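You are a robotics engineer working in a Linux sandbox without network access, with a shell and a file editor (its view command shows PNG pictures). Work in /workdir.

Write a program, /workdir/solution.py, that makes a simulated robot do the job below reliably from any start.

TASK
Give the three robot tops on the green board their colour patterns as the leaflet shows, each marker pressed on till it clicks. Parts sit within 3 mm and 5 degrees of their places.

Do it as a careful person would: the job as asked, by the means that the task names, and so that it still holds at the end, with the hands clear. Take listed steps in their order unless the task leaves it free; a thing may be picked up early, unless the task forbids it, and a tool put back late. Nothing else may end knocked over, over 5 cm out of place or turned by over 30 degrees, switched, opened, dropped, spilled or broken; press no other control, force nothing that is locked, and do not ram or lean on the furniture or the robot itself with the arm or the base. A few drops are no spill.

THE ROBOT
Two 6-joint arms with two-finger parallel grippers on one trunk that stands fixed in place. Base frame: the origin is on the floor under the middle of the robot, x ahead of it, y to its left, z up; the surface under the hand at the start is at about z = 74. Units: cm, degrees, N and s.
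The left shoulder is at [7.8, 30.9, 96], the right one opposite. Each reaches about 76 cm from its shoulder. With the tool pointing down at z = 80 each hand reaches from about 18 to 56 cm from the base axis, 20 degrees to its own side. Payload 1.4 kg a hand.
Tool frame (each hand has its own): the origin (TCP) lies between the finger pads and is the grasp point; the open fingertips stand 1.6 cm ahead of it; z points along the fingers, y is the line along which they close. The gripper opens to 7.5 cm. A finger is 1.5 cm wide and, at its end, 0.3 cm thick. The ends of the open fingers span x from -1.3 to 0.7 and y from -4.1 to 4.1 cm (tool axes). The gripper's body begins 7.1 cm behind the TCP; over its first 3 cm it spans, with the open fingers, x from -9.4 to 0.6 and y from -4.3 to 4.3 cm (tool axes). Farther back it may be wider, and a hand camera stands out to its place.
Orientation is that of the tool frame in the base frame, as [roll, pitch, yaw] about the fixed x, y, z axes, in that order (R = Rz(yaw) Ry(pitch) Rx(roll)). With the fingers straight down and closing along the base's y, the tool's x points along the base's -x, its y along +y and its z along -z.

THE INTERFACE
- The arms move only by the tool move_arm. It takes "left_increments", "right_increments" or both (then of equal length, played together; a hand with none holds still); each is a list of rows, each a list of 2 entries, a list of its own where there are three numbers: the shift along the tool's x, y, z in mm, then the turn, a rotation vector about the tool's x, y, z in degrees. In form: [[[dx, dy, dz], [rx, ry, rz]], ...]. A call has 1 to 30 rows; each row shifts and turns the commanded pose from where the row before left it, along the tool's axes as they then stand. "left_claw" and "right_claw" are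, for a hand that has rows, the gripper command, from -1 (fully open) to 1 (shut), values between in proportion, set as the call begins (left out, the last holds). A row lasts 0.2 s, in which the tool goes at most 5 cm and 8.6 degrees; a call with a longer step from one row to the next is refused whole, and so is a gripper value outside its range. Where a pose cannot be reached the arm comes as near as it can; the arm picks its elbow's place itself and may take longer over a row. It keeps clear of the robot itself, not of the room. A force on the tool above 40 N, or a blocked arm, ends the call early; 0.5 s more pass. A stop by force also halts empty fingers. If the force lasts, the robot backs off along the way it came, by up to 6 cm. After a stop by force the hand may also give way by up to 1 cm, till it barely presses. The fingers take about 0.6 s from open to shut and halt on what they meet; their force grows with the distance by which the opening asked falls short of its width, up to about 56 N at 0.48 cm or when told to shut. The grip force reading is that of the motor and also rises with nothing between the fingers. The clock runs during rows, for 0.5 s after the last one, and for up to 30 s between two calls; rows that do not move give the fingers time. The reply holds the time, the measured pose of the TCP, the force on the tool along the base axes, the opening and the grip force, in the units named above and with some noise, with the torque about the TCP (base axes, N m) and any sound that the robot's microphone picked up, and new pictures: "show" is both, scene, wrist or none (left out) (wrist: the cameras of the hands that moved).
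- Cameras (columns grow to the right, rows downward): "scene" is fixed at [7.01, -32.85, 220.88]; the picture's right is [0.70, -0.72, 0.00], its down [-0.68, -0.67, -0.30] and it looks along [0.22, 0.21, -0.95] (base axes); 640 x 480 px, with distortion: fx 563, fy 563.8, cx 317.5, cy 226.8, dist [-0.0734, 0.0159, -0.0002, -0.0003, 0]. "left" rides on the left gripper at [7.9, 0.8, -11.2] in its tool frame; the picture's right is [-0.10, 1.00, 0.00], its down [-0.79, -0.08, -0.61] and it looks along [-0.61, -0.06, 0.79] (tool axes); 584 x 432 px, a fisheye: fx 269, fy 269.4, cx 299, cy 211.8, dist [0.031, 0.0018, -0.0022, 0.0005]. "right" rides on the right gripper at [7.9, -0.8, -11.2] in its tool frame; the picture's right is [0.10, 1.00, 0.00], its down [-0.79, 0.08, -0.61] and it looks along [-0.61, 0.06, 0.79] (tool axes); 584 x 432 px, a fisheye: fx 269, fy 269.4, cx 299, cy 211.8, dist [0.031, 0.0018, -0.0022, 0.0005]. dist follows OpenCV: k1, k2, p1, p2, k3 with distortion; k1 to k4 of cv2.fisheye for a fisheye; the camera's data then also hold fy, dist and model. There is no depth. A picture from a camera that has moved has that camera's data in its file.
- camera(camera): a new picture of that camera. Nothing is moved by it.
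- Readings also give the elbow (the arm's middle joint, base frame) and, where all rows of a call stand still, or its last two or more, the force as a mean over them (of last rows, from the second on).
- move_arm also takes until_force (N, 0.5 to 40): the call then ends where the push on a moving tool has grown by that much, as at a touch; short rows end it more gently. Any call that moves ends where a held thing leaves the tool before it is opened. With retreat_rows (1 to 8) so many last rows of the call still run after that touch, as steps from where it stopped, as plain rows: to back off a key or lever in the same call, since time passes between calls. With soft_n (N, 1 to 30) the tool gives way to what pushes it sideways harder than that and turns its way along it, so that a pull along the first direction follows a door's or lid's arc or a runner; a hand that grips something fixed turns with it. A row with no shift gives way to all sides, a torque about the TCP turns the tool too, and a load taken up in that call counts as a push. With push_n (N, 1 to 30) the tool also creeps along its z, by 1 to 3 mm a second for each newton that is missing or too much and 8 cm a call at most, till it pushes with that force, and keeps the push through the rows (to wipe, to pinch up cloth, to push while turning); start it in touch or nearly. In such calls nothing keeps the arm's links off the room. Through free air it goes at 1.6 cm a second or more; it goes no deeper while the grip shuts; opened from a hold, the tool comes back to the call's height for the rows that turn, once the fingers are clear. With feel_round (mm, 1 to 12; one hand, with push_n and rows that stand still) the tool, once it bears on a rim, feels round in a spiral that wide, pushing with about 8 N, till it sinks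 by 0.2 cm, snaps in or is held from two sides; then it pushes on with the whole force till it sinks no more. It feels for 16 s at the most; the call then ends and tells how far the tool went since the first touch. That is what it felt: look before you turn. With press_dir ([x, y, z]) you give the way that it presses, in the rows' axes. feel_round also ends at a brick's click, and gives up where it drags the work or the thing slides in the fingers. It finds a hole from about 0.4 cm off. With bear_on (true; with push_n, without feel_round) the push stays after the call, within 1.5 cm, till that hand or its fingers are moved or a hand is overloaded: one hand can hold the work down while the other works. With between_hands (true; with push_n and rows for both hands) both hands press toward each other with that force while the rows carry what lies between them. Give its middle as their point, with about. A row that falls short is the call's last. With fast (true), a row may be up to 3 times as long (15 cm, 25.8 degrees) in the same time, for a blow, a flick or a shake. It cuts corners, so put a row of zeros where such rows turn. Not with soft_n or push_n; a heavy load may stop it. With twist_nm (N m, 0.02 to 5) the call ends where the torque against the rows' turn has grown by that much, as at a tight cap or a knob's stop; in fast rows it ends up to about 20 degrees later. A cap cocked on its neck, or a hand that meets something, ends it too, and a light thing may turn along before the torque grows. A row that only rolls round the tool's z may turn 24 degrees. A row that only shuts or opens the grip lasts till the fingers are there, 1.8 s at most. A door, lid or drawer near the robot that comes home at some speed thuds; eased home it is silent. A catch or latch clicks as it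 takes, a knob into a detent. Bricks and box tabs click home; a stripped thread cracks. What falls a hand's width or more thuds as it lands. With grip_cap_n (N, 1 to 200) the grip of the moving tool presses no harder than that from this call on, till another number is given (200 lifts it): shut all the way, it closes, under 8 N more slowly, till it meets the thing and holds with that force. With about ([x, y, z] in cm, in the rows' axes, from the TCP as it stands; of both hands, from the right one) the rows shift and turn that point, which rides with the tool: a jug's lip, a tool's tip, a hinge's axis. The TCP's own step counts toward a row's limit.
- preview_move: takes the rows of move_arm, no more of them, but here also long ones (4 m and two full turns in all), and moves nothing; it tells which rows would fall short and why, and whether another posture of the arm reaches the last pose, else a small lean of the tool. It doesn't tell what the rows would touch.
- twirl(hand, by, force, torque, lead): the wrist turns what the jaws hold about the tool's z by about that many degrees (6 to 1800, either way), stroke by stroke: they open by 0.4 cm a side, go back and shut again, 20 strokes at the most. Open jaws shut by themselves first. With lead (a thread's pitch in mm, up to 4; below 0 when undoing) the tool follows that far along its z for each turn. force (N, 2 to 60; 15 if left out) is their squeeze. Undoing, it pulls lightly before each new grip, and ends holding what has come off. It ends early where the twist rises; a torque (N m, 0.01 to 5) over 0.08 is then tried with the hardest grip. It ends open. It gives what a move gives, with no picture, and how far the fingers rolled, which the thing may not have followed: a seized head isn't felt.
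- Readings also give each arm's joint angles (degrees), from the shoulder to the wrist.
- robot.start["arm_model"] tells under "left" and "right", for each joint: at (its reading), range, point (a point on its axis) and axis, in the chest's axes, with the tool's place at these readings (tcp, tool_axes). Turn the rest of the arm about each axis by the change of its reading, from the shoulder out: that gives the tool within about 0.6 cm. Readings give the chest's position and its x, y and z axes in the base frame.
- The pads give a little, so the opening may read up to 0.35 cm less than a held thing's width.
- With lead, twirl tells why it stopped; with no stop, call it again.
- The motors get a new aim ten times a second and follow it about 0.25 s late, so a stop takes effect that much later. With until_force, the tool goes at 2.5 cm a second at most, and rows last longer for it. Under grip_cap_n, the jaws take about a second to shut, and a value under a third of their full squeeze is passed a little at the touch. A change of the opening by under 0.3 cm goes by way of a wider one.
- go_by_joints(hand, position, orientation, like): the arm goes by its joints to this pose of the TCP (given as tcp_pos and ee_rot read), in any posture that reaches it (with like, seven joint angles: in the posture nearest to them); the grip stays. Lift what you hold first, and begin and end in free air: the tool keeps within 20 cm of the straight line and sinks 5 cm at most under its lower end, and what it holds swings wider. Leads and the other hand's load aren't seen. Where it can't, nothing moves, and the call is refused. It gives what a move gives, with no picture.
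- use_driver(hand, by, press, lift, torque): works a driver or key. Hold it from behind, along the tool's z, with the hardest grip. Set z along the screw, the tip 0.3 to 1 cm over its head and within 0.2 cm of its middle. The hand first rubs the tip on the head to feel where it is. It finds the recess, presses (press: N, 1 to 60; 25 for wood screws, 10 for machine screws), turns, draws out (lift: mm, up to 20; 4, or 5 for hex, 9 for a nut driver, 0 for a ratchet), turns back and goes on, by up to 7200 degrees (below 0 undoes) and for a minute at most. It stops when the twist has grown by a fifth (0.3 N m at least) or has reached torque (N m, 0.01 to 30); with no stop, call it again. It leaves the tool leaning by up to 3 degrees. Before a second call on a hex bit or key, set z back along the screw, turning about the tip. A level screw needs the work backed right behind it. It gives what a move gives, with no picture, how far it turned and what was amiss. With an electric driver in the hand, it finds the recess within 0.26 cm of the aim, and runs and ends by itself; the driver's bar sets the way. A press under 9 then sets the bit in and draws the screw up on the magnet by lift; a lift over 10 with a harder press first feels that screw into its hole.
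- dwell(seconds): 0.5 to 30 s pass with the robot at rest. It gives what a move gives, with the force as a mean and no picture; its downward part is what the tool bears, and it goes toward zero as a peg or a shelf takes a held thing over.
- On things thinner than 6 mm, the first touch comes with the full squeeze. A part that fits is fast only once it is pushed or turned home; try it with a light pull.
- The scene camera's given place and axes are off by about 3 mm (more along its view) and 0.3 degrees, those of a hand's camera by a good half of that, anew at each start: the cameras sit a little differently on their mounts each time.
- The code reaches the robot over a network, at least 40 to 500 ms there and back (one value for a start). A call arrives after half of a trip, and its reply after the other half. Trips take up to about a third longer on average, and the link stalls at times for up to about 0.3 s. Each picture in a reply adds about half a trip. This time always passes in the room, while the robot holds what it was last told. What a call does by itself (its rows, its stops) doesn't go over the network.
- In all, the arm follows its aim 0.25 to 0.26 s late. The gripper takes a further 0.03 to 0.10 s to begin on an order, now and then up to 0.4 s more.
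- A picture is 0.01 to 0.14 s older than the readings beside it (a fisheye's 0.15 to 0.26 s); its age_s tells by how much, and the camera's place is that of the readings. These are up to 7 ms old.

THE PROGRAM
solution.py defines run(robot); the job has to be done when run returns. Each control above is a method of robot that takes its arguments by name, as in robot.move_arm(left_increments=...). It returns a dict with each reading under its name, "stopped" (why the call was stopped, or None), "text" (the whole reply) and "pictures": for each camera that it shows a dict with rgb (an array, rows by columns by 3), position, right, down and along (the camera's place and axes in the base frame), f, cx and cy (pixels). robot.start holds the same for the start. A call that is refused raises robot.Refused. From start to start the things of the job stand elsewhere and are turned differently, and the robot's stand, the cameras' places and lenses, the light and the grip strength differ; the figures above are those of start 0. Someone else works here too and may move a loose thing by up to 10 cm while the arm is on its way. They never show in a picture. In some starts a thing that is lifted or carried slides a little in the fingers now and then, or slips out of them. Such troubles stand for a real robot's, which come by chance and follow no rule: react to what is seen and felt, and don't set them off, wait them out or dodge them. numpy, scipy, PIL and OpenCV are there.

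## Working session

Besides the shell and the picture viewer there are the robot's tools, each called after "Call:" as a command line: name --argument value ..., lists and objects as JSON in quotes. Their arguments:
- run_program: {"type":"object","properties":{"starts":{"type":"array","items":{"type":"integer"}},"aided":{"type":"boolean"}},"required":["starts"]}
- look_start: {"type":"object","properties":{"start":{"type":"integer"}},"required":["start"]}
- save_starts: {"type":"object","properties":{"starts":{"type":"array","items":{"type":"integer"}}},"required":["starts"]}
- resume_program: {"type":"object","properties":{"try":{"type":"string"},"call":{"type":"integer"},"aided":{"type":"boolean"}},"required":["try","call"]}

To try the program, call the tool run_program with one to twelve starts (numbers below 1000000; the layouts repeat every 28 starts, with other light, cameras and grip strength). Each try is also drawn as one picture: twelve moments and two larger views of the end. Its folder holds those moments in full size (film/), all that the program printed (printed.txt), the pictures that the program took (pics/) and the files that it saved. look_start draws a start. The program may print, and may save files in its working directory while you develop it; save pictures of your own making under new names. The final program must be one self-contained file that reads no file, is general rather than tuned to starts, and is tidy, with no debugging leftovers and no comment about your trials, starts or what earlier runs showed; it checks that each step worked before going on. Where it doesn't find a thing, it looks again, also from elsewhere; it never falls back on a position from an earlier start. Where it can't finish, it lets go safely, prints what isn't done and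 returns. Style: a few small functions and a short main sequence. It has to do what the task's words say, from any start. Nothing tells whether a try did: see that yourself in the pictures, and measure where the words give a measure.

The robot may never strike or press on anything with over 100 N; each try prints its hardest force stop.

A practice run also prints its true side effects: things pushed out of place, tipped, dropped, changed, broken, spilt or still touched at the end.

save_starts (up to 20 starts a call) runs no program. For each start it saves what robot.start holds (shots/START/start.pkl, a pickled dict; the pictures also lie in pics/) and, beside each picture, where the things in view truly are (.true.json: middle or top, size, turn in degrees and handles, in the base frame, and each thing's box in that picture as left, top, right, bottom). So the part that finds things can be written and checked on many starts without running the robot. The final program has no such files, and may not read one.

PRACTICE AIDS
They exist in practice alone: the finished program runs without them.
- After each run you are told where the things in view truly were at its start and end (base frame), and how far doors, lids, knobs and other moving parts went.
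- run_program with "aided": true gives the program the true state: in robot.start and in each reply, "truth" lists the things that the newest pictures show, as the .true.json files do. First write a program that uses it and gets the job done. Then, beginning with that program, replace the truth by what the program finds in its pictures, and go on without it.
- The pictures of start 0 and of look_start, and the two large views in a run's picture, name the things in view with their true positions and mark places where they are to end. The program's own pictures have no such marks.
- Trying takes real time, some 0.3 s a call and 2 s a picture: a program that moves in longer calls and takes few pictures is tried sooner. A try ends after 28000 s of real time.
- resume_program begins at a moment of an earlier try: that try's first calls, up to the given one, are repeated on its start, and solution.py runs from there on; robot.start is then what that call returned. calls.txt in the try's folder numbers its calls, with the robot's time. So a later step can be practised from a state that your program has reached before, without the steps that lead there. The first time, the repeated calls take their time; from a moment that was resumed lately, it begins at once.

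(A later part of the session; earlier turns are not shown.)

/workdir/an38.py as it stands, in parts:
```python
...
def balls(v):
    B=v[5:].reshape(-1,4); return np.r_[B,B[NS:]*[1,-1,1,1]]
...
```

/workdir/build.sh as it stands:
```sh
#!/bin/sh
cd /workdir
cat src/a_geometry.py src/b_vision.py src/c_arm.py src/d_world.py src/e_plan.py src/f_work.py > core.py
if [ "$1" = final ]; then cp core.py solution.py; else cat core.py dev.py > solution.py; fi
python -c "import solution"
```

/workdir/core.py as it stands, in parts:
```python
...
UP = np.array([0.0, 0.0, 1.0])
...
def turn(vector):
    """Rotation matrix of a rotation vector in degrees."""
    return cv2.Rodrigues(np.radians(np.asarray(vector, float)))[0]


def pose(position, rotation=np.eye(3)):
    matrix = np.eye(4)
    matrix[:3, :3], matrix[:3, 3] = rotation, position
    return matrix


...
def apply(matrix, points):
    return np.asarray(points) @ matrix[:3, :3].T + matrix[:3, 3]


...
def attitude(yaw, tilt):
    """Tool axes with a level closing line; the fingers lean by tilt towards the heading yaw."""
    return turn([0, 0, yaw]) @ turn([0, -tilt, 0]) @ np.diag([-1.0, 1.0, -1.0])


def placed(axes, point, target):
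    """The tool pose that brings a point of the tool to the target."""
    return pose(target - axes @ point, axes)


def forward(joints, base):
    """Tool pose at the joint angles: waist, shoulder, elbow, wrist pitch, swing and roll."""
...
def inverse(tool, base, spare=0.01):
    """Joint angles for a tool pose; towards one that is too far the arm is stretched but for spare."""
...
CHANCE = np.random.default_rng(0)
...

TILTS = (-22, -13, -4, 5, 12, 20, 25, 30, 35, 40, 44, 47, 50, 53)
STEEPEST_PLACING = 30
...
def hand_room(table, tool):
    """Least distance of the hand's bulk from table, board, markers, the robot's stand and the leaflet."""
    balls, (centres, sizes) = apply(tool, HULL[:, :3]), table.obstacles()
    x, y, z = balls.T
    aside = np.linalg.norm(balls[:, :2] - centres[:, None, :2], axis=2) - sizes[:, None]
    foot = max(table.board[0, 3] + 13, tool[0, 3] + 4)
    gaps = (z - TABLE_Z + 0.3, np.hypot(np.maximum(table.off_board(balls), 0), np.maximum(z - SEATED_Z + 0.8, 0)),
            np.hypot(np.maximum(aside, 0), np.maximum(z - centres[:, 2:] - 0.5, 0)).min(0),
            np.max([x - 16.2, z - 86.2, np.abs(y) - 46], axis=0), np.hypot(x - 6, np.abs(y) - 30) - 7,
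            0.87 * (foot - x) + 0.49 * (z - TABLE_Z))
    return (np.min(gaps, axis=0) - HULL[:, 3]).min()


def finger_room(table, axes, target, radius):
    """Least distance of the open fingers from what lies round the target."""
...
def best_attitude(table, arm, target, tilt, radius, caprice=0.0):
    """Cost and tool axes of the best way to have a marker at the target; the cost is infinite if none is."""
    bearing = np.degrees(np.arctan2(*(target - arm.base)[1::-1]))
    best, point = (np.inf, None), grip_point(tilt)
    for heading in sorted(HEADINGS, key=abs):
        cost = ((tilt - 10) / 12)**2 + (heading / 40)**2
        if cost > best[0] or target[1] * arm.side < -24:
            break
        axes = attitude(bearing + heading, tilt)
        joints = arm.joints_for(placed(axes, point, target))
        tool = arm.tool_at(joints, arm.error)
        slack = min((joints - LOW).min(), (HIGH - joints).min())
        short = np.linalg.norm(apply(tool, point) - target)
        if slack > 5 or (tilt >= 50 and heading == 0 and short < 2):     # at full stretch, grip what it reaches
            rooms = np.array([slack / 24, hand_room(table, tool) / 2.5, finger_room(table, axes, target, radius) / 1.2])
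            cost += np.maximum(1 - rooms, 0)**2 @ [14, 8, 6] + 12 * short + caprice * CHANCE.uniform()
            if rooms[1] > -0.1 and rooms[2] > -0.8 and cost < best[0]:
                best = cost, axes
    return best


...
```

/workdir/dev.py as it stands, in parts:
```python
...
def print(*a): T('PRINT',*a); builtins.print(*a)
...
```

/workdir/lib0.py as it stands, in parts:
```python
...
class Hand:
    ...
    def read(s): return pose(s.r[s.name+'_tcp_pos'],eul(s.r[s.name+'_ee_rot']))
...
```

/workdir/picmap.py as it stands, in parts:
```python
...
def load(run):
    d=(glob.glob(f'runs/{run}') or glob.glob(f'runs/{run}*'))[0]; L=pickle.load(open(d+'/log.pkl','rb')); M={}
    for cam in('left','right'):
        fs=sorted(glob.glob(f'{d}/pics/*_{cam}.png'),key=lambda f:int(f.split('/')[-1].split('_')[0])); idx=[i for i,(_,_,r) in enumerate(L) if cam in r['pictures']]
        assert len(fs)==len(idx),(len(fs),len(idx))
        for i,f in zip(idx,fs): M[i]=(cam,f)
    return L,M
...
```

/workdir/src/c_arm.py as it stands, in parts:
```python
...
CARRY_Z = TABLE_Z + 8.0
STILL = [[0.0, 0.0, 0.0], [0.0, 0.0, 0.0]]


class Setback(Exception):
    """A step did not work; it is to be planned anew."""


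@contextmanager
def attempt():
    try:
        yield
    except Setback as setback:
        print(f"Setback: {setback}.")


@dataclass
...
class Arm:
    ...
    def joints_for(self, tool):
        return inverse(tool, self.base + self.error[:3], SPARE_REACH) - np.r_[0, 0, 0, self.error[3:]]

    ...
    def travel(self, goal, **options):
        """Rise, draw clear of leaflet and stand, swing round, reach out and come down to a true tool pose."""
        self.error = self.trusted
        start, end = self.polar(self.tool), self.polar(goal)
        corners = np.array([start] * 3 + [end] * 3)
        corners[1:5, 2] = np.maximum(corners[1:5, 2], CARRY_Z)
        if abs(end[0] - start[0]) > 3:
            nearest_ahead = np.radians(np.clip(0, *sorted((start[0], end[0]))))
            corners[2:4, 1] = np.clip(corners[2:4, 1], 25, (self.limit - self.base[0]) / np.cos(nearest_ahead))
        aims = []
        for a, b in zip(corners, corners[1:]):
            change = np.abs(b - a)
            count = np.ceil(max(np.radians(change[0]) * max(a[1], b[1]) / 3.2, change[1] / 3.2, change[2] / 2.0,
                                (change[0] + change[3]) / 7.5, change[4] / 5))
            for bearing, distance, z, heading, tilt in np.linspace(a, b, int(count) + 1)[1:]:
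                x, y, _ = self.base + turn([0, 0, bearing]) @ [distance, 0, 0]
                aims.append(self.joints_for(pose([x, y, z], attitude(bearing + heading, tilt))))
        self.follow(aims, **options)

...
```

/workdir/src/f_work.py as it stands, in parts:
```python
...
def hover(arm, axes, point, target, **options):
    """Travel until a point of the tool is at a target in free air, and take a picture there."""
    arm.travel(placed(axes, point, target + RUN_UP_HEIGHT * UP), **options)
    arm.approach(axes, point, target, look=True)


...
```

```bash
cd /workdir; cat src/f_work.py; cat dev.py
```

```text
# ---------------------------------------------------------------- handling a marker

def hover(arm, axes, point, target, **options):
    """Travel until a point of the tool is at a target in free air, and take a picture there."""
    arm.travel(placed(axes, point, target + RUN_UP_HEIGHT * UP), **options)
    arm.approach(axes, point, target, look=True)


def look_after(table, arm):
    """Take in the newest picture and make sure that the fingers still hold their marker."""
    if not 1.3 * RADIUS[arm.held.colour] < arm.width < 2 * RADIUS[arm.held.colour] + 0.35:
        arm.held = None
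        raise Setback("the marker is not between the fingers")
    table.observe(arm)


def feel_ground(arm, axes, point, target):
    """Touch the ground lightly with the open fingertips; returns how far above its expected level it is."""
    expected = apply(placed(axes, point, target), lowest_tip(axes))[2] - TIP_GAP
    for depth in (0.8, 1.4):
        if arm.approach(axes, point, target - depth * UP, free=False)[2] > 0.35:
            break
    return apply(arm.tool, lowest_tip(axes))[2] - expected


def pick(table, arm, marker, tilt, caprice):
    """Come down round a loose marker and grip it with the fingertips just clear of the ground."""
    radius, point, planned = RADIUS[marker.colour], grip_point(tilt), marker.centre
    axes = best_attitude(table, arm, planned, tilt, radius, caprice)[1]
    hover(arm, axes, point, planned + 3.0 * UP, opening=2 * radius + 1.8)
    if marker not in table.observe(arm):
        table.loose.remove(marker)
        raise Setback(f"a {marker.colour} marker is not where it was")
    if np.linalg.norm(marker.centre - planned) > 1.5:
        raise Setback(f"a {marker.colour} marker lies elsewhere than planned")
    arm.steady(axes, point, marker.centre + 1.6 * UP, within=0.25)
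    ground = feel_ground(arm, axes, point, marker.centre)
    if ground > 0.85:
        raise Setback(f"the fingers met something beside a {marker.colour} marker")
    arm.steady(axes, point, marker.centre + ground * UP, within=[0.3, 0.3, 0.12])
    table.loose.remove(marker)
    arm.held = Held(marker.colour, apply(np.linalg.inv(arm.tool), marker.centre) * [1, 0, 1], arm.tool[2, :3])
    arm.play([], opening=0, rest=6, look=True)
    look_after(table, arm)
    if arm.fix >= 6 and tilt <= STEEPEST_PLACING and table.off_board(marker.centre) > radius:
        arm.held_rests_at(LOOSE_Z, 0.3)


def let_go(table, arm):
    """Ease off, open the fingers, rise and look; returns the marker's entry in the map."""
    marker = Marker(arm.held.colour, apply(arm.tool, arm.held.centre), 1.0)
    arm.follow([arm.joints], rest=1)
    arm.held = None
    table.loose.append(marker)
    arm.play([], opening=2 * RADIUS[marker.colour] + 1.4, rest=3)
    arm.rise(4.0, look=True)
    table.observe(arm)
    return marker


def set_down(table, arm, slot):
    """Lay the held marker on a free place of the table."""
    spot, axes = choose_spot(table, arm, slot)
    hover(arm, axes, arm.held.centre, spot + 3.5 * UP)
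    look_after(table, arm)
    radius = RADIUS[arm.held.colour]
    if any(np.linalg.norm(marker.centre - spot) < radius + RADIUS[marker.colour] + 0.5 for marker in table.loose):
        raise Setback("the chosen place is taken")
    rim = radius * np.linalg.norm((axes @ arm.held.normal)[:2])
    tips = (arm.held.centre - lowest_tip(axes)) @ axes[2] - 0.5
    arm.approach(axes, arm.held.centre, spot + (max(rim, tips) - 0.1) * UP, free=False)
    let_go(table, arm)


def press(arm, forces, look=False):
    """Push straight down, harder and harder, until a click is heard."""
    for force in forces:
        arm.follow([arm.joints], push=force, rest=3, look=look)
        if arm.clicked:
            break


def find_hole(table, arm, slot, axes):
    """Lower the held marker on the stud and push; where it stands on the stud's tip, aim anew."""
    for attempt in range(8):
        axes = attitude(np.degrees(np.arctan2(-axes[0, 1], axes[1, 1])), arm.held.tilt)
        aim = slot.seat + CHANCE.normal(0, 0.04 * max(attempt - 2, 0), 3) * [1, 1, 0]
        arm.steady(axes, arm.held.centre, aim + 1.3 * UP, within=[0.12, 0.12, 0.3])
        arm.approach(axes, arm.held.centre, aim + 0.3 * UP, free=False)
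        press(arm, [6], look=True)
        look_after(table, arm)
        off = apply(arm.tool, arm.held.centre) - slot.seat
        if arm.clicked or np.abs(off).max() < 0.3:
            return
        if np.abs(off).max() < 0.9:
            arm.held_rests_at(PERCHED_Z, 0.6)
    raise Setback(f"the hole was not found at the {slot.name}")


def press_from_above(table, arm, slot, axes):
    """Press a marker that has dropped onto its stud with the shut fingertips."""
    arm.approach(axes, lowest_tip(axes), slot.seat + 2.5 * UP, opening=0)
    arm.approach(axes, lowest_tip(axes), slot.seat + 0.2 * UP, free=False)
    press(arm, [7, 13, 19])
    arm.rise(4.0)


def fit(table, arm, slot):
    """Put the held marker on the slot's stud and press it until it clicks."""
    axes = best_attitude(table, arm, slot.seat, arm.held.tilt, RADIUS[slot.colour])[1]
    if axes is None:
        raise Setback(f"the {slot.name} is out of reach in this grip")
    hover(arm, axes, arm.held.centre, slot.seat + 2.2 * UP)
    look_after(table, arm)
    if arm.fix < 4:
        raise Setback("the studs are not seen")
    arm.clicked = False
    find_hole(table, arm, slot, axes)
    if arm.clicked:
        arm.held_rests_at(SEATED_Z, 0.7)
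    else:
        press(arm, [11, 17])
    marker = let_go(table, arm)
    if not arm.clicked and np.linalg.norm(marker.centre - slot.seat) < 0.6:
        press_from_above(table, arm, slot, axes)
    if not arm.clicked:
        raise Setback(f"no click was heard at the {slot.name}")
    slot.filled = True
    table.loose.remove(marker)


# ---------------------------------------------------------------- the job

def work_on(table, slot, caprice):
    """Take one step towards filling the slot: clear the board, look for a marker, or move one."""
    for arm in table.arms:
        if arm.held:
            return set_down(table, arm, slot if arm.held.colour == slot.colour else None)
    if any(table.missing(colour) > 0 for colour in RADIUS):
        search(table)
    strays = [marker for marker in table.loose if table.off_board(marker.centre) < 0 and marker.tries < 4]
    markers = strays or [marker for marker in table.loose if marker.colour == slot.colour]
    if not markers:
        raise Setback(f"no {slot.colour} marker is found")
    marker = max(markers, key=lambda marker: marker.centre[1] - 100 * (marker.tries // 2))
    marker.tries += 1
    arm, tilt, direct = choose_grip(table, marker, None if strays else slot, caprice)
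    park(arm.other)
    pick(table, arm, marker, tilt, caprice)
    return fit(table, arm, slot) if direct else None


def fill(table, slot):
    for step in range(14):
        if not slot.filled:
            with attempt():
                work_on(table, slot, caprice=np.clip(2 * step - 2, 0, 8))


def withdraw(table, arms):
    """Lay down what is still held and take both hands away."""
    for _, arm in product(range(3), arms):
        with attempt():
            if arm.held:
                set_down(table, arm, None)
            park(arm)


def run(robot):
    arms = [Arm(robot, "left"), Arm(robot, "right")]
    arms[0].other, arms[1].other = arms[::-1]
    table = find_board(arms)
    if table is None:
        print("Not done: the board was not found, so no marker is fitted.")
        return
    for slot in table.slots:
        fill(table, slot)
    withdraw(table, arms)
    for slot in table.slots:
        if not slot.filled:
            print(f"Not done: the {slot.colour} marker at the {slot.name}.")


# ================================================================ development only
import pickle, time as _time, traceback, builtins
np.set_printoptions(precision=2,suppress=True,linewidth=200)
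LOG=[]; TRACE=[]; STAT={}
def T(*a): TRACE.append(f'[{len(LOG)-1:3d}] '+' '.join(str(x) for x in a))
def print(*a): T('PRINT',*a); builtins.print(*a)
def slim(r):
    r=dict(r); r['pictures']={c:{k:v for k,v in p.items() if k!='rgb'} for c,p in (r.get('pictures') or {}).items()}; return r
class Spy:
    def __init__(s,robot): s._r=robot; s.start=robot.start; s.Refused=robot.Refused; LOG.append(('start',{},slim(robot.start)))
    def __getattr__(s,n):
        def f(**k):
            r=getattr(s._r,n)(**k); LOG.append((n,k,slim(r)))
            if 'out of reach' in r['text']: T('   SHORT',[v for a,v in r.items() if 'out of reach' in a])
            extra={a:b for a,b in r.items() if not a.startswith(('left','right','chest','stopped in')) and a not in('pictures','text','truth','time_s','taken','stops so far') and b is not None}
            if extra: T('   !!',extra)
            return r
        return f
def true_near(arm,p):
    t=[t for t in arm.reply.get('truth') or [] if 'marker' in t['name']]
    if not t: return ''
    t=min(t,key=lambda t:np.linalg.norm(np.array(t['centre'])-p)); return f"true {t['centre']} {t['tilt']}"
_observe=Table.observe
def observe(self,arm):
    p=arm.tool[:3,3]; shown=_observe(self,arm); s=f'  see {arm.name[0]} fix {arm.fix} shown {len(shown)} jump {np.linalg.norm(arm.tool[:3,3]-p):.2f} w {arm.width}'
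    F=arm.reply.get(arm.name+'_mean force')
    if arm.held:
        c=apply(arm.tool,arm.held.centre); sl=min(self.slots,key=lambda s:np.linalg.norm(s.seat-c))
        s+=f' held {arm.held.centre} t {arm.held.tilt:.1f} sc {arm.scale[arm.held.colour]:.3f} off {c-sl.seat if np.linalg.norm(c-sl.seat)<5 else c} F {F} {true_near(arm,c)}'
    elif STAT.get('m') in self.loose:
        m=STAT['m']; s+=f" m {m.centre} e {m.error:.2f} {'' if m in shown else 'UNSEEN'} off {apply(arm.tool,grip_point(STAT['tilt']))-m.centre} F {F} {true_near(arm,m.centre)}"
    T(s); return shown
Table.observe=observe
_approach=Arm.approach
def approach(self,axes,point,target,free=True,**k):
    m=_approach(self,axes,point,target,free,**k); T(f"    appr {'free' if free else 'TOUCH'} z {target[2]:.2f} miss {m} F {self.reply.get(self.name+'_mean force')}"); return m
Arm.approach=approach
_feel=feel_ground
def feel_ground(*a):
    g=_feel(*a); T(f'   ground {g:.2f}'); return g
_fb=find_board
def find_board(arms):
    t=_fb(arms); T('board',t.board[:2,3],[a.error for a in arms],{c:t.missing(c) for c in RADIUS}); return t
def wrap(name,say):
    f=globals()[name]
    def g(*a,**k): T(name,say(*a,**k)); STAT[name]=STAT.get(name,0)+1; return f(*a,**k)
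    globals()[name]=g
def _p(table,arm,m,tilt,*a): STAT['m']=m; STAT['tilt']=tilt; return f'{arm.name} {m.colour} {m.centre} tilt {tilt} t={arm.reply["time_s"]}'
wrap('pick',_p); wrap('fit',lambda t,a,s:f'{s.name} {s.seat}'); wrap('set_down',lambda *a:''); wrap('press_from_above',lambda *a:'')
wrap('press',lambda a,f,**k:f); wrap('search',lambda t:{c:t.missing(c) for c in RADIUS}); wrap('let_go',lambda *a:'')
_run=run
def run(robot):
    t0=_time.time()
    try: _run(Spy(robot))
    except Exception: T(traceback.format_exc()); raise
    finally:
        pickle.dump(LOG,open('log.pkl','wb')); open('trace.txt','w').write('\n'.join(TRACE)+'\n')
        builtins.print({k:v for k,v in STAT.items() if k not in('m','tilt')},'real',round(_time.time()-t0),'pics',sum(bool(r['pictures']) for _,_,r in LOG))
```

```bash
cd /workdir; cat plansim.py; cat an38.py; cat tr.py; cat mkexp.py; cat picmap.py; cat layouts.py
```

```text
import pickle,time,sys,numpy as np
from core import *
np.set_printoptions(precision=0,suppress=True,linewidth=170)
LAY=pickle.load(open('tmp/layouts.pkl','rb'))
class R: start=pickle.load(open('shots/0/start.pkl','rb'))
for k in map(int,sys.argv[1:]):
    (bx,by),ms=LAY[k]; t0=time.time()
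    arms=[Arm(R,'left'),Arm(R,'right')]; 
    for a in arms: a.error=np.array([-1.6,0,.3,-4,0,0.])
    T=Table(pose([bx,by,0]),arms); T.loose=[Marker(c,p,0.1) for c,p in ms]; log=[]
    for slot in T.slots:
        for it in range(5):
            c=[m for m in T.loose if m.colour==slot.colour]
            if not c: log.append('none'); slot.filled=True; break
            m=max(c,key=lambda m:m.centre[1]-100*m.tries)
            try: arm,tilt,direct=choose_grip(T,m,slot,0)
            except Setback as e: log.append(f'FAIL{m.centre}'); m.tries+=1; continue
            cost,ax=best_attitude(T,arm,m.centre,tilt,RADIUS[m.colour]); T.loose.remove(m)
            if direct:
                c2=best_attitude(T,arm,slot.seat,tilt,RADIUS[m.colour])[0]
                log.append(f'{arm.name[0]}{tilt}'+(f'({cost:.0f}+{c2:.0f})' if cost+c2>10 else '')); slot.filled=True; break
            arm.held=Held(m.colour,grip_point(tilt),ax[2]); arm.joints=arm.joints_for(placed(ax,grip_point(tilt),m.centre))
            spot,_=choose_spot(T,arm,slot); arm.held=None; T.loose.append(Marker(m.colour,spot,.1))
            log.append(f'<{arm.name[0]}{tilt}({cost:.0f}) {m.centre[:2]}>{spot[:2]}>')
    print(k,(bx,round(by)),len(log),round(time.time()-t0),'s',*log,flush=True)
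import pickle,numpy as np
from core import *
np.set_printoptions(precision=2,suppress=True,linewidth=200)
S=pickle.load(open('tmp/S.pkl','rb'))
P=np.array([pose([x-0.35+sh,y,z],attitude(yaw,tilt)) for x,y,z,yaw,tilt,sh in S])
def balls(v):
    B=v[5:].reshape(-1,4); return np.r_[B,B[NS:]*[1,-1,1,1]]
def gaps(v,B=None):
    B=balls(v) if B is None else B; b=np.einsum('nij,kj->nki',P[:,:3,:3],B[:,:3])+P[:,None,:3,3]
    d=np.stack([b[...,0]-v[0],b[...,2]-v[1],np.abs(b[...,1])-v[2]],-1)
    slab=np.where(d.max(-1)>0,np.linalg.norm(np.maximum(d,0),axis=-1),d.max(-1))
    return np.minimum(slab,np.hypot(b[...,0]-v[3],b[...,1]-30)-v[4])-B[:,3]
NS=2
v0=np.r_[15.4,86,43,7,5,np.array([[8.5,.9,-12.8,2.5],[4,0,-12.5,1.5],[-7,3,-8,3],[0,4.7,-6,2],[-.5,3,0,2]]).ravel()]
f=least_squares(lambda v:np.r_[gaps(v).min(1),(v-v0)*np.r_[3,.3,.1,.1,.1,np.full(len(v)-5,.08)]],v0,loss='soft_l1',f_scale=0.3)
v=f.x; print(v[:5]); print(v[5:].reshape(-1,4)); g=gaps(v); r=g.min(1); print(np.bincount(g.argmin(1)),np.percentile(r,[0,1,5,25,50,75,95,99,100]))
for i in np.argsort(-np.abs(r))[:14]: print(S[i],round(r[i],2),g[i].argmin())
import sys,re
f=sys.argv[1]; a=int(sys.argv[2]) if len(sys.argv)>2 else 0; b=int(sys.argv[3]) if len(sys.argv)>3 else 9999; brief=len(sys.argv)>4
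import glob
for l in open((glob.glob(f'runs/{f}/trace.txt') or glob.glob(f'runs/{f}*/trace.txt'))[0]):
    m=re.match(r'\[ *(\d+)\]',l)
    if not m or not a<=int(m.group(1))<=b: continue
    l=re.sub(r'"(left|right) joints allow[^\]]*\],? ?','',l.rstrip())
    if l.endswith('{}') or (brief and ' see ' in l): continue
    l=re.sub(r' +',' ',l).replace('[ ','[').replace(' ]',']').replace(' (the readings are from after the stop); the commanded pose is now the measured one','')
    print(l[:175])
"""python mkexp.py run call exp.py : solution.py = core + state at that call + experiment"""
import sys,pickle,glob,numpy as np
from core import *
L=pickle.load(open(glob.glob(f'runs/{sys.argv[1]}*/log.pkl')[0],'rb')); N=int(sys.argv[2])
def rd(r,n): return pose(r[n+'_tcp_pos'],Rotation.from_euler('xyz',r[n+'_ee_rot'],degrees=True).as_matrix())
C={n:rd(L[0][2],n) for n in('left','right')}; MT={}
for n in C:
    p=L[0][2]['pictures'][n]; MT[n]=(np.linalg.inv(C[n])@pose(p['position'],Rotation.from_matrix(np.c_[p['right'],p['down'],p['along']]).as_matrix())).tolist()
for _,k,r in L[1:N+1]:
    for n in C:
        for s,w in k.get(n+'_increments',[]): C[n]=C[n]@pose(np.array(s)/10,turn(w))
        if r['stopped'] or (n+'_increments' in k and 'out of reach' in r['text']): C[n]=rd(r,n)
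pre=f'''
CMD={ {n:c.tolist() for n,c in C.items()} }
MOUNT={MT}
def make_arms(robot):
    keep=Arm.picture; Arm.picture=lambda s:type('P',(),dict(pose=np.eye(4)))
    arms=[Arm(robot,'left'),Arm(robot,'right')]; Arm.picture=keep
    arms[0].other,arms[1].other=arms[::-1]
    for a in arms: a.command=np.array(CMD[a.name]); a.mount=np.array(MOUNT[a.name])
    return arms
'''
open('solution.py','w').write(open('core.py').read()+pre+open(sys.argv[3]).read()+open('dev.py').read())
import pickle,glob,json,numpy as np,cv2,sys
def load(run):
    d=(glob.glob(f'runs/{run}') or glob.glob(f'runs/{run}*'))[0]; L=pickle.load(open(d+'/log.pkl','rb')); M={}
    for cam in('left','right'):
        fs=sorted(glob.glob(f'{d}/pics/*_{cam}.png'),key=lambda f:int(f.split('/')[-1].split('_')[0])); idx=[i for i,(_,_,r) in enumerate(L) if cam in r['pictures']]
        assert len(fs)==len(idx),(len(fs),len(idx))
        for i,f in zip(idx,fs): M[i]=(cam,f)
    return L,M
def data(L,M,i):
    cam,f=M[i]; return dict(L[i][2]['pictures'][cam],rgb=cv2.imread(f)[...,::-1])
if __name__=='__main__':
    from sheet import sheet
    L,M=load(sys.argv[1]); I=[int(a) for a in sys.argv[4:]]
    sheet([M[i][1] for i in I],'tmp/s.png',int(sys.argv[2]),float(sys.argv[3]),[f'{i}{M[i][0][0]}' for i in I])
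import cv2, numpy as np, pickle, json
from collections import Counter
B,L=pickle.load(open('tmp/layout.pkl','rb'))
out={}
for k in range(28):
    M={}
    for c in ('scene','left','right'):
        im=cv2.cvtColor(cv2.imread(f'shots/{k}/pics/000_{c}.png'),cv2.COLOR_BGR2HSV_FULL).astype(float)
        for m in json.load(open(f'shots/{k}/pics/000_{c}.true.json'))['things']:
            if 'marker' not in m['name']: continue
            e=M.setdefault(tuple(m['centre']),dict(team='team' in m['name'],v=Counter()))
            if 'box' in m:
                l,t,r,b=m['box']; p=im[max(t,0):b,max(l,0):r].reshape(-1,3); p=p[(p[:,1]>140)&(p[:,2]>40)]; h=p[:,0]*360/255
                for col,(lo,hi) in (dict(blue=(205,250),yellow=(36,65)) if e['team'] else dict(green=(100,150),pink=(310,350))).items(): e['v'][col]+=((h>lo)&(h<hi)).sum()
    need=Counter(green=6,pink=6,blue=2,yellow=1); res=[]
    for p,e in sorted(M.items(),key=lambda x:-max(x[1]['v'].values(),default=0)):
        opts=[c for c in (('blue','yellow') if e['team'] else ('green','pink')) if need[c]>0]
        c=max(opts,key=lambda c:e['v'][c]); need[c]-=1; res.append((c,np.array(p)))
    bx=min((39.5,44.5,49.5),key=lambda x:abs(x-B[k,0])); by=B[k,1]
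    by={3:-14.2,4:-4.5,7:1.5,11:5.5,9:1.0}.get(k,by)
    out[k]=((bx,by),res)
pickle.dump(out,open('tmp/layouts.pkl','wb'))
```

```bash
cd /workdir; python - <<'E'
import pickle,numpy as np
L=pickle.load(open('tmp/layouts.pkl','rb'))
print(type(L)); 
k=list(L.keys())[0] if isinstance(L,dict) else 0
print(L[k])
E
ls runs | tail -30
```

```text
<class 'dict'>
((49.5, np.float64(-8.125)), [('yellow', array([35.6, -8.8, 74.5])), ('blue', array([34.2, 16.6, 74.5])), ('green', array([32.1,  5.9, 74.5])), ('green', array([39.2, 33.2, 74.5])), ('green', array([ 37.5, -26.9,  74.5])), ('green', array([ 36.8, -19.5,  74.5])), ('pink', array([47.2, 22.2, 74.5])), ('green', array([ 37.5, -43.5,  74.5])), ('pink', array([ 45.4, -41.8,  74.5])), ('green', array([59.7, 32. , 74.5])), ('pink', array([ 32.1, -57.7,  74.5])), ('blue', array([ 53.2, -42.1,  74.5])), ('pink', array([56.9, 24. , 74.5])), ('pink', array([ 66. , -39. ,  74.5])), ('pink', array([62.6,  7.8, 74.5]))])
002_start1
004_start0
005_start0
006_start0
007_start0
008_start2
009_start2
010_start18
010_start2
011_start2
012_start2
013_start2
014_start2
015_start2
016_start1
016_start14
016_start23
017_start18
017_start23
017_start7
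017_start8
018_start7
```

```bash
cd /workdir; python - <<'E'
import pickle,numpy as np
np.set_printoptions(precision=1,suppress=True)
L=pickle.load(open('tmp/layouts.pkl','rb'))
for k,((bx,by),ms) in L.items():
    near=[(c,p[:2]) for c,p in ms if p[0]<25]
    print(k,bx,round(by,1),*[f'{c[0]}{p}' for c,p in near])
E
python tr.py 017_start7 0 9999 b | grep -n "PRINT\|pick\|!!" | head -80
```

```text
0 49.5 -8.1
1 49.5 1.0
2 49.5 5.9
3 49.5 -14.2
4 44.5 -4.5
5 49.5 1.5
6 49.5 6.1
7 39.5 1.5 b[21.5 28.9] p[24.8  3.3] g[21.4 10.4] g[21.2 19.5] p[24.6 37.1]
8 39.5 -9.0 y[ 22.8 -11.1] b[ 24.9 -25.9] g[18.8  4.5] g[ 21.5 -17.8] p[ 20.3 -40. ]
9 44.5 1.0 g[24.9  7. ]
10 49.5 -8.8
11 44.5 5.5
12 49.5 5.9
13 39.5 -4.5 b[ 20.6 -13.6] g[23.6  4.1] g[ 18.8 -24.9] g[20.7 25.6] p[20.4 36.3]
14 44.5 -4.1 b[ 24.9 -21.8]
15 44.5 -14.6
16 44.5 -14.5
17 44.5 -3.8
18 39.5 2.2 y[21.   1.5] g[18.4 22.4] p[ 23.7 -37.1] p[ 18.2 -16.3]
19 44.5 -13.1 p[ 24.1 -26.3]
20 44.5 1.8 p[24.9  9.3] g[24.7 37.1]
21 44.5 -3.4 p[24.7 20.5] g[ 23.  -12.9]
22 39.5 -8.3 b[23.3 12.7] p[23.   0.2] g[ 22.  -19.8] p[ 24.9 -40.7] g[ 19.8 -32.9]
23 49.5 -13.3
24 49.5 -14.0
25 39.5 1.5 y[19.9 -6.2] g[ 23.8 -38.5] p[ 24.3 -29.3] g[23.9  6.8] g[21.  36.9]
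26 44.5 -3.4
27 49.5 -4.6
2:[7] pick left blue [21.87 29.3 74.48] tilt -13 t=10.7
22:[30] !! {'heard': 'snap'}
23:[31] pick left green [52.72 24.87 74.48] tilt 20 t=77.9
43:[51] !! {'heard': 'snap'}
45:[54] pick left pink [25.14 37.46 74.48] tilt 5 t=132.3
57:[66] !! {'heard': 'snap'}
59:[69] pick left pink [36.2 33.85 74.41] tilt 12 t=170.6
72:[82] !! {'heard': 'snap'}
74:[86] pick right green [21.35 19.94 74.5] tilt 20 t=22.5
76:[87] !! {'stopped': "stopped in row 25 (right hand): the arm was blocked (arm near the robot's body); the commanded pose is now the measured one"}
77:[87] PRINT Setback: stopped in row 25 (right hand): the arm was blocked (arm near the robot's body); the commanded pose is now the measured one.
78:[87] pick right green [21.35 19.94 74.5] tilt 20 t=217.8
80:[88] PRINT Setback: the right arm fell short.
81:[88] pick right green [21.6 10.7 74.44] tilt 30 t=219.8
83:[89] PRINT Setback: the right arm fell short.
84:[89] pick right green [21.6 10.7 74.44] tilt 20 t=221.8
86:[90] PRINT Setback: the right arm fell short.
87:[90] pick right green [53.17 -11.87 74.4] tilt 20 t=223.4
101:[104] !! {'heard': 'snap'}
103:[108] pick left yellow [24.83 -7.69 74.39] tilt 12 t=217.8
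115:[120] !! {'heard': 'snap'}
117:[124] pick right pink [24.85 3.45 74.45] tilt 12 t=273.3
132:[139] !! {'heard': 'snap'}
134:[142] pick right green [52.32 -23.43 74.43] tilt 20 t=362.8
160:[168] !! {'heard': 'snap'}
162:[171] pick right green [42.08 -36.63 74.47] tilt 12 t=434.7
178:[187] !! {'heard': 'snap'}
180:[190] pick right green [21.28 19.95 74.48] tilt 20 t=483.5
182:[191] PRINT Setback: the right arm fell short.
183:[191] pick right green [21.28 19.95 74.48] tilt 20 t=487.2
185:[192] PRINT Setback: the right arm fell short.
186:[192] pick right green [21.31 10.94 74.47] tilt 25 t=488.7
188:[193] PRINT Setback: the right arm fell short.
189:[193] pick right green [21.31 10.94 74.47] tilt 25 t=490.9
191:[194] PRINT Setback: the right arm fell short.
192:[194] pick right green [21.28 19.95 74.48] tilt 25 t=493.0
194:[195] PRINT Setback: the right arm fell short.
195:[195] pick right green [21.28 19.95 74.48] tilt 20 t=494.5
197:[196] PRINT Setback: the right arm fell short.
198:[196] pick right green [21.31 10.94 74.47] tilt 25 t=495.9
200:[197] PRINT Setback: the right arm fell short.
201:[197] pick right green [21.31 10.94 74.47] tilt 30 t=497.6
203:[198] PRINT Setback: the right arm fell short.
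204:[198] pick right green [21.28 19.95 74.48] tilt 25 t=499.1
206:[199] PRINT Setback: the right arm fell short.
207:[199] pick right green [21.28 19.95 74.48] tilt 20 t=500.7
209:[200] PRINT Setback: the right arm fell short.
210:[200] pick right green [21.31 10.94 74.47] tilt 25 t=502.3
212:[201] PRINT Setback: the right arm fell short.
213:[201] pick right green [21.31 10.94 74.47] tilt 20 t=504.1
215:[202] PRINT Setback: the right arm fell short.
216:[202] pick right green [21.28 19.95 74.48] tilt 20 t=505.9
218:[203] PRINT Setback: the right arm fell short.
219:[203] pick right green [21.28 19.95 74.48] tilt 25 t=507.6
221:[204] PRINT Setback: the right arm fell short.
222:[204] pick right blue [29.43 -37.62 74.3] tilt 12 t=509.4
224:[205] PRINT Setback: the right arm fell short.
225:[205] pick right blue [29.43 -37.62 74.3] tilt 12 t=510.6
227:[206] PRINT Setback: the right arm fell short.
228:[206] pick right blue [29.43 -37.62 74.3] tilt 12 t=511.8
230:[207] PRINT Setback: the right arm fell short.
231:[207] pick right blue [29.43 -37.62 74.3] tilt 12 t=513.1
233:[208] PRINT Setback: the right arm fell short.
234:[208] pick right blue [29.43 -37.62 74.3] tilt 5 t=514.4
236:[209] PRINT Setback: the right arm fell short.
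237:[209] pick right blue [29.43 -37.62 74.3] tilt 12 t=515.8
239:[210] PRINT Setback: the right arm fell short.
240:[210] pick right blue [29.43 -37.62 74.3] tilt 5 t=517.2
242:[211] PRINT Setback: the right arm fell short.
243:[211] pick right blue [29.43 -37.62 74.3] tilt 5 t=518.5
245:[212] PRINT Setback: the right arm fell short.
246:[212] pick right blue [29.43 -37.62 74.3] tilt 5 t=519.7
248:[213] PRINT Setback: the right arm fell short.
249:[213] pick right blue [29.43 -37.62 74.3] tilt 5 t=521.0
251:[214] PRINT Setback: the right arm fell short.
252:[214] pick right blue [29.43 -37.62 74.3] tilt 5 t=522.3
254:[215] PRINT Setback: the right arm fell short.
255:[215] pick right blue [29.43 -37.62 74.3] tilt 20 t=523.5
257:[216] PRINT Setback: the right arm fell short.
258:[216] pick right blue [29.43 -37.62 74.3] tilt 12 t=524.9
```

```bash
cd /workdir; python - <<'E'
import re
s=open('src/c_arm.py').read()
s=s.replace('''STILL = [[0.0, 0.0, 0.0], [0.0, 0.0, 0.0]]

''','''STILL = [[0.0, 0.0, 0.0], [0.0, 0.0, 0.0]]
STAND = np.array([15.4, 42.7, 86.0])                            # how far the robot's stand reaches in x, y and z
# Balls round camera, gripper body, finger rail and fingers, which the robot keeps off itself.
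GUARD = np.array([(x, side * y, z, radius) for side, (x, y, z, radius) in product((1, -1), (
    (8.6, 0.9, -12.85, 2.5), (-7.4, 2.25, -7.0, 4.7), (0.0, 4.8, -5.7, 2.1), (-0.5, 3.2, -0.7, 1.5)))])


def body_room(tool):
    """Least distance of the hand from the robot's stand and the feet of the arms."""
    x, y, z = apply(tool, GUARD[:, :3]).T
    over = np.c_[x, np.abs(y), z] - STAND
    stand = np.where(over.max(1) > 0, np.linalg.norm(np.maximum(over, 0), axis=1), over.max(1))
    return (np.minimum(stand, np.hypot(x - 6.9, np.abs(y) - 30) - 4.5) - GUARD[:, 3]).min()

''')
s=s.replace('''                aims.append(self.joints_for(pose([x, y, z], attitude(bearing + heading, tilt))))
''','''                tool = pose([x, y, z], attitude(bearing + heading, tilt))
                lack = max(2.0 - min(body_room(tool), body_room(forward(self.joints_for(tool), self.base))), 0)
                aims.append(self.joints_for(pose([lack, 0, lack]) @ tool))
''')
open('src/c_arm.py','w').write(s)

s=open('src/e_plan.py').read()
s=s.replace("TILTS = (-22,","TILTS = (-29, -22,")
s=s.replace('''"""Least distance of the hand's bulk from table, board, markers, the robot's stand and the leaflet."""''','''"""Least distance of the hand's bulk from table, board, markers and the leaflet."""''')
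s=s.replace('''    x, y, z = balls.T
''','''    x, _, z = balls.T
''')
s=s.replace('''            np.max([x - 16.2, z - 86.2, np.abs(y) - 46], axis=0), np.hypot(x - 6, np.abs(y) - 30) - 7,
''','')
s=s.replace('''            rooms = np.array([slack / 24, hand_room(table, tool) / 2.5, finger_room(table, axes, target, radius) / 1.2])
            cost += np.maximum(1 - rooms, 0)**2 @ [14, 8, 6] + 12 * short + caprice * CHANCE.uniform()
            if rooms[1] > -0.1 and rooms[2] > -0.8 and cost < best[0]:
''','''            body = min(body_room(tool), body_room(pose(-1.5 * UP) @ forward(joints, arm.base)))
            rooms = np.array([slack / 24, hand_room(table, tool) / 2.5, finger_room(table, axes, target, radius) / 1.2,
                              body / 2.2])
            cost += np.maximum(1 - rooms, 0)**2 @ [14, 8, 6, 20] + 12 * short + caprice * CHANCE.uniform()
            if (rooms > [-np.inf, -0.1, -0.8, 0]).all() and cost < best[0]:
''')
open('src/e_plan.py','w').write(s)

s=open('src/f_work.py').read()
s=s.replace('''    hover(arm, axes, point, planned + 3.0 * UP, opening=2 * radius + 1.8)
''','''    ahead = max(STAND[0] + 1.5 - (placed(axes, point, planned) @ arm.mount)[0, 3], 0)      # to see past the stand
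    hover(arm, axes, point, planned + [ahead, 0, 3.0], opening=2 * radius + 1.8)
''')
open('src/f_work.py','w').write(s)
E
./build.sh
cat > an39.py <<'E'
import sys,pickle,glob,numpy as np
from core import *
np.set_printoptions(precision=1,suppress=True,linewidth=200)
L=pickle.load(open(glob.glob(f'runs/{sys.argv[1]}*/log.pkl')[0],'rb'))
def rd(r,n): return pose(r[n+'_tcp_pos'],Rotation.from_euler('xyz',r[n+'_ee_rot'],degrees=True).as_matrix())
C={n:rd(L[0][2],n) for n in('left','right')}; cnt=0
for i,(_,k,r) in enumerate(L[1:],1):
    for n in C:
        rooms=[]
        for s,w in k.get(n+'_increments',[]): C[n]=C[n]@pose(np.array(s)/10,turn(w)); rooms.append(body_room(C[n]))
        bad=r['stopped'] or (n+'_increments' in k and 'out of reach' in r['text'])
        if rooms and (bad or min(rooms)<0.5) and cnt<int(sys.argv[2]):
            cnt+=1; print(i,n,'BAD' if bad else 'ok',np.array(rooms),rd(r,n)[:3,3],(r['stopped'] or '')[:30],[str(v)[:150] for a,v in r.items() if 'out of reach' in a])
        if bad: C[n]=rd(r,n)
E
for r in 017_start7 017_start8 017_start18; do echo $r; python an39.py $r 5; done
```

```text
017_start7
9 left ok [0.1 0.1 1.3 1.7 1.9 2.  2.1 2.1 2.1 2.1] [21.8 29.1 78.6]  []
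10 left ok [0.1 0.1 1.2 1.5 1.7 1.8 1.8 1.8 1.8] [21.6 28.9 77.3]  []
11 left ok [0.2 0.2 1.3 0.9 0.5 0.2 0.1 0.1 0.1] [21.5 28.9 75.3]  []
12 left ok [-0.1 -0.1  1.2  1.5  1.3  1.   0.9  0.9  0.9] [21.6 28.9 75.7]  []
58 left ok [0.5 0.5 1.2 1.2 1.3 1.4 1.4 1.4 1.4] [24.3 38.1 75.7]  []
017_start8
80 left BAD [ 9.5  8.9  8.3  7.8  7.4  5.6  3.8  1.9  0.1 -0.4] [19.3  4.6 81.7]  ["row 10 (row 10: the arm would meet the robot's body; short by 0.7 cm and 0.0 degrees)"]
81 left BAD [ 0.7  0.  -0.5] [19.2  4.7 81.7]  ["row 1 (row 1: the arm would meet the robot's body; short by 0.3 cm and 1.0 degrees)"]
99 left BAD [10.3 10.7 11.1 11.5 12.  12.4 13.  13.5 14.1 14.7 15.3 16.  16.7 17.3 17.1 15.9 14.5 13.  11.4  9.6  7.7  5.4  2.8  0.5  0.8 -0.2] [22.4 -9.1 80.6] stopped in row 26 (left hand): []
100 left ok [ 1.2  0.9 -0.1] [ 23.  -10.3  81.4]  []
101 left BAD [ 0.5  0.5 -0.3 -0.5 -0.6 -0.6 -0.6 -0.6 -0.6 -0.6] [ 23.1 -10.6  80.4]  ["row 5 (row 5: the arm would meet the robot's body; short by 0.4 cm and 1.0 degrees)"]
017_start18
72 left ok [0.3 0.3 1.1 1.3 1.5 1.6 1.6 1.6 1.6 1.6] [18.9 22.5 79.6]  []
76 left BAD [10.1 10.3 10.4 10.5 10.7 10.8 11.  11.2 11.3 10.6  8.8  7.2  5.1  3.   1.   0.4] [18.3 22.4 82.2]  ["row 15 (row 15: the arm would meet the robot's body; short by 0.3 cm and 0.0 degrees)"]
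82 left BAD [10.5 10.6 10.7 10.8 10.9 11.1 11.2 11.3 11.4 10.4  8.5  7.   4.9  2.9  0.8  0.3] [18.4 22.7 82.3]  ["row 16 (row 16: the arm would meet the robot's body; short by 0.8 cm and 1.0 degrees)"]
84 left BAD [0.6 0.6 1.7 1.9 2.1 2.1 2.2 2.2 2.2 2.2] [18.  22.9 81.2]  ["row 1 (row 1: the arm would meet the robot's body; short by 0.1 cm and 3.0 degrees)"]
102 right BAD [10.5 10.6 10.7 10.9 11.1 11.3 11.6 11.9 12.3 12.7 13.1 13.6 13.6 12.3 10.8  9.3  7.6  5.9  4.1  1.8 -0.5 -0.9] [25.3 -3.2 82.1] stopped in row 22 (right hand) []
```

```bash
cd /workdir; (python plansim.py 7 8 13 > tmp/p1.txt &  python plansim.py 18 22 25 > tmp/p2.txt; wait); cat tmp/p1.txt tmp/p2.txt
```

```text
7 (39.5, 2) 15 5 s l-13 l20 l12 l12 l-13 l5 l12 r-13(10+9) r20 r20 r12 r20 r5 r12 r12
8 (39.5, -9) 16 10 s <l40(7) [68. 20.]>[40. 30.]> l12 l12 l12 l12 l-13(11+6) r-4 l20 r5 r-13 r12 r5 r20 r-13(6+6) r20 r12
13 (39.5, -4) 15 5 s l12 l12 l-13(6+9) l12 l-13(6+5) r5 r25 r5 r25 r-13(9+4) r-13(6+4) r-4 r12 r12 r12
18 (39.5, 2) 15 6 s l12 l12 l12 l12 l-13(8+5) l-13(6+7) l-4 r12 l-4 r20 r-4 r-13(9+7) r12 r12 r-4
22 (39.5, -8) 15 7 s l-4 l12 l5 l12 l20 l12 r5 r5 r-13 r-13(8+4) r12 r12 r12 r-4 r12
25 (39.5, 1) 15 5 s l-4 l12 l12 l12 l-13 r-13(8+8) l20 r12 l-4 r5 r-4 r12 r5 r12 r12
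```

```bash
cd /workdir; cat > an40.py <<'E'
import sys,pickle,glob,numpy as np
from core import *
np.set_printoptions(precision=1,suppress=True,linewidth=200)
L=pickle.load(open(glob.glob(f'runs/{sys.argv[1]}*/log.pkl')[0],'rb')); I=list(map(int,sys.argv[2:]))
def rd(r,n): return pose(r[n+'_tcp_pos'],Rotation.from_euler('xyz',r[n+'_ee_rot'],degrees=True).as_matrix())
C={n:rd(L[0][2],n) for n in('left','right')}; cnt=0
for i,(_,k,r) in enumerate(L[1:],1):
    for n in C:
        rows=k.get(n+'_increments',[])
        for j,(s,w) in enumerate(rows):
            C[n]=C[n]@pose(np.array(s)/10,turn(w))
            if i in I and (j<4 or j>len(rows)-3):
                t=C[n]; b=apply(t,GUARD[:,:3]); x,y,z=b.T; over=np.c_[x,np.abs(y),z]-STAND
                st=np.where(over.max(1)>0,np.linalg.norm(np.maximum(over,0),axis=1),over.max(1))-GUARD[:,3]; cy=np.hypot(x-6.9,np.abs(y)-30)-4.5-GUARD[:,3]
                print(i,j+1,t[:3,3],'yaw %.0f tilt %.0f'%(np.degrees(np.arctan2(-t[0,1],t[1,1])),np.degrees(np.arctan2(-t[2,0],-t[2,2]))),'cam',b[0],'stand',st.argmin(),st.min().round(1),'cyl',cy.min().round(1),inverse(t,np.array([6,30*(1 if n=='left' else -1),96])))
        bad=r['stopped'] or (n+'_increments' in k and 'out of reach' in r['text'])
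        if bad: C[n]=rd(r,n)
E
python an40.py 017_start18 72 76 82 84; python an40.py 017_start7 9 11;  python an40.py 017_start8 80 81
```

```text
72 1 [18.5 22.9 81.7] yaw -24 tilt -11 cam [13.5 26.  96. ] stand 6 0.3 cyl 0.7 [-28.2   7.8 140.9  42.8  89.6  -3.8]
72 2 [18.5 22.9 81.7] yaw -24 tilt -11 cam [13.5 26.  96. ] stand 6 0.3 cyl 0.7 [-28.2   7.8 140.9  42.8  89.6  -3.8]
72 3 [19.2 22.2 80.8] yaw -22 tilt -13 cam [14.4 25.2 95.2] stand 6 1.1 cyl 1.9 [-27.3  12.4 138.5  41.7  88.5  -5.3]
72 4 [19.3 22.2 80.1] yaw -21 tilt -14 cam [14.7 25.  94.7] stand 6 1.3 cyl 2.3 [-27.   14.9 137.9  40.8  88.3  -5.7]
72 9 [19.4 22.1 79.2] yaw -20 tilt -15 cam [15.  24.7 93.9] stand 6 1.6 cyl 2.7 [-26.7  18.3 137.2  39.5  88.1  -6.3]
72 10 [19.4 22.1 79.2] yaw -20 tilt -15 cam [15.  24.7 93.9] stand 6 1.6 cyl 2.7 [-26.7  18.3 137.2  39.5  88.1  -6.3]
76 1 [28.1 42.4 96.4] yaw 34 tilt -5 cam [ 21.5  39.1 110. ] stand 3 14.6 cyl 10.1 [30.3 10.4 97.9 76.9 89.2 -3.6]
76 2 [29.2 39.9 94.9] yaw 29 tilt -7 cam [ 22.5  37.4 108.6] stand 3 14.4 cyl 10.3 [ 24.4  11.6 100.3  74.6  89.1  -4.1]
76 3 [30.  37.3 93.4] yaw 23 tilt -8 cam [ 23.4  35.6 107.3] stand 3 14.5 cyl 10.4 [ 18.4  13.  102.4  72.3  89.   -4.6]
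76 4 [30.5 34.7 91.9] yaw 18 tilt -9 cam [ 24.1  33.7 105.9] stand 3 14.6 cyl 10.5 [ 12.5  14.6 104.3  70.   88.9  -5.1]
76 15 [18.5 22.8 82. ] yaw -21 tilt -15 cam [14.2 25.3 96.7] stand 6 1.0 cyl 1.7 [-26.9  11.2 137.7  46.5  88.8  -5.8]
76 16 [18.  23.  81.1] yaw -21 tilt -17 cam [14.2 25.3 96. ] stand 6 0.4 cyl 1.7 [-26.9  14.  138.   45.1  88.8  -5.8]
82 1 [28.2 42.7 96.2] yaw 34 tilt -6 cam [ 21.8  39.2 109.9] stand 3 14.6 cyl 10.5 [30.  11.5 97.3 77.1 90.6 -3.8]
82 2 [29.4 40.  94.7] yaw 28 tilt -7 cam [ 22.9  37.4 108.6] stand 3 14.5 cyl 10.6 [24.1 12.7 99.6 74.9 89.7 -4.3]
82 3 [30.1 37.4 93.2] yaw 23 tilt -8 cam [ 23.7  35.6 107.2] stand 3 14.6 cyl 10.7 [ 18.1  14.1 101.7  72.6  89.5  -4.8]
82 4 [30.6 34.7 91.8] yaw 17 tilt -10 cam [ 24.4  33.6 105.9] stand 3 14.7 cyl 10.8 [ 12.2  15.6 103.6  70.5  89.4  -5.2]
82 15 [18.2 22.8 82.2] yaw -22 tilt -16 cam [14.2 25.2 97. ] stand 7 0.8 cyl 1.7 [-27.4  11.4 137.2  47.6  88.8  -5.7]
82 16 [17.8 23.  81.4] yaw -22 tilt -18 cam [14.2 25.2 96.3] stand 6 0.3 cyl 1.7 [-27.4  14.2 137.6  46.3  88.8  -5.8]
84 1 [18.  22.5 81.5] yaw -14 tilt -12 cam [12.6 25.  95.8] stand 6 0.7 cyl 0.6 [-25.3   7.4 142.   42.1  87.2 -10.6]
84 2 [18.  22.5 81.5] yaw -14 tilt -12 cam [12.6 25.  95.8] stand 6 0.7 cyl 0.6 [-25.3   7.4 142.   42.1  87.2 -10.6]
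84 3 [18.9 22.1 80.7] yaw -12 tilt -13 cam [13.7 24.2 95.1] stand 6 1.7 cyl 1.9 [-24.4  12.1 139.6  40.9  86.8 -12.1]
84 4 [18.9 22.1 80. ] yaw -11 tilt -14 cam [14.  24.  94.5] stand 6 1.9 cyl 2.3 [-24.1  14.6 139.1  40.   86.6 -12.5]
84 9 [19.  22.1 79.1] yaw -10 tilt -16 cam [14.4 23.8 93.7] stand 6 2.2 cyl 2.7 [-23.7  18.1 138.3  38.7  86.4 -13.1]
84 10 [19.  22.1 79.1] yaw -10 tilt -16 cam [14.4 23.8 93.7] stand 6 2.2 cyl 2.7 [-23.7  18.1 138.3  38.7  86.4 -13.1]
9 1 [21.6 29.2 81.2] yaw -5 tilt -4 cam [14.1 30.3 94.7] stand 6 4.1 cyl 0.1 [ -5.2   3.7 144.1  36.6  92.    0. ]
9 2 [21.6 29.2 81.2] yaw -5 tilt -4 cam [14.1 30.3 94.7] stand 6 4.1 cyl 0.1 [ -5.2   3.7 144.1  36.6  92.    0. ]
9 3 [22.5 28.9 80.3] yaw -3 tilt -6 cam [15.2 29.9 94. ] stand 6 5.3 cyl 1.3 [ -4.3   8.6 141.8  35.4  90.8  -1.5]
9 4 [22.5 28.9 79.6] yaw -2 tilt -7 cam [15.6 29.8 93.4] stand 4 4.9 cyl 1.7 [ -4.   11.3 141.2  34.4  90.7  -1.9]
9 9 [22.6 28.9 78.6] yaw -1 tilt -8 cam [16.  29.7 92.6] stand 4 4.1 cyl 2.1 [ -3.6  15.  140.4  33.   90.5  -2.5]
9 10 [22.6 28.9 78.6] yaw -1 tilt -8 cam [16.  29.7 92.6] stand 4 4.1 cyl 2.1 [ -3.6  15.  140.4  33.   90.5  -2.5]
11 1 [21.2 29.1 77.3] yaw -5 tilt -6 cam [14.1 30.1 91. ] stand 4 2.5 cyl 0.2 [ -5.7  13.4 146.4  26.3  92.1  -0.7]
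11 2 [21.2 29.1 77.3] yaw -5 tilt -6 cam [14.1 30.1 91. ] stand 4 2.5 cyl 0.2 [ -5.7  13.4 146.4  26.3  92.1  -0.7]
11 3 [22.1 28.8 76.3] yaw -3 tilt -7 cam [15.2 29.7 90.1] stand 4 1.6 cyl 1.3 [ -4.7  18.  144.   24.8  91.   -2.2]
11 4 [22.2 28.8 75.6] yaw -2 tilt -8 cam [15.4 29.6 89.5] stand 4 0.9 cyl 1.5 [ -4.5  20.5 143.5  23.6  90.9  -2.6]
11 8 [22.2 28.8 74.6] yaw -1 tilt -9 cam [15.6 29.5 88.6] stand 4 0.1 cyl 1.8 [ -4.1  23.8 142.7  22.   90.7  -3.1]
11 9 [22.2 28.8 74.6] yaw -1 tilt -9 cam [15.6 29.5 88.6] stand 4 0.1 cyl 1.8 [ -4.1  23.8 142.7  22.   90.7  -3.1]
80 1 [34.4 13.2 81.6] yaw -26 tilt 7 cam [25.7 18.2 93.4] stand 4 9.5 cyl 15.2 [-30.9  25.8 111.   36.7  91.9  -4.8]
80 2 [32.7 11.6 81.6] yaw -27 tilt 4 cam [24.5 16.3 93.8] stand 4 8.9 cyl 15.3 [-34.6  27.  109.5  39.7  92.   -7.8]
80 3 [30.7  9.8 81.6] yaw -27 tilt 1 cam [23.2 14.6 94.3] stand 4 8.3 cyl 15.4 [-38.2  28.1 108.1  42.6  90.9 -10.7]
80 4 [28.8  8.5 81.6] yaw -28 tilt -1 cam [21.8 13.1 94.7] stand 4 7.8 cyl 15.6 [-41.6  29.2 106.8  45.4  90.4 -13.5]
80 9 [18.7  4.4 81.7] yaw -32 tilt -14 cam [14.7  7.6 96.3] stand 6 0.1 cyl 16.7 [-57.   34.3 103.   56.3  85.1 -24.8]
80 10 [18.5  4.8 80.6] yaw -32 tilt -14 cam [14.4  7.9 95.2] stand 6 -0.4 cyl 16.3 [-57.   34.8 105.   53.8  85.1 -24.8]
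81 1 [19.2  4.9 82.1] yaw -32 tilt -13 cam [14.8  8.5 96.5] stand 6 0.7 cyl 15.9 [-56.1  31.8 105.2  54.7  85.4 -23.6]
81 2 [18.7  4.3 81.6] yaw -32 tilt -14 cam [14.6  7.5 96.2] stand 6 0.0 cyl 16.7 [-57.2  34.3 103.1  56.1  85.1 -24.9]
81 3 [18.4  4.7 80.6] yaw -32 tilt -14 cam [14.3  7.9 95.2] stand 6 -0.5 cyl 16.3 [-57.2  34.8 105.1  53.6  85.1 -24.9]
```

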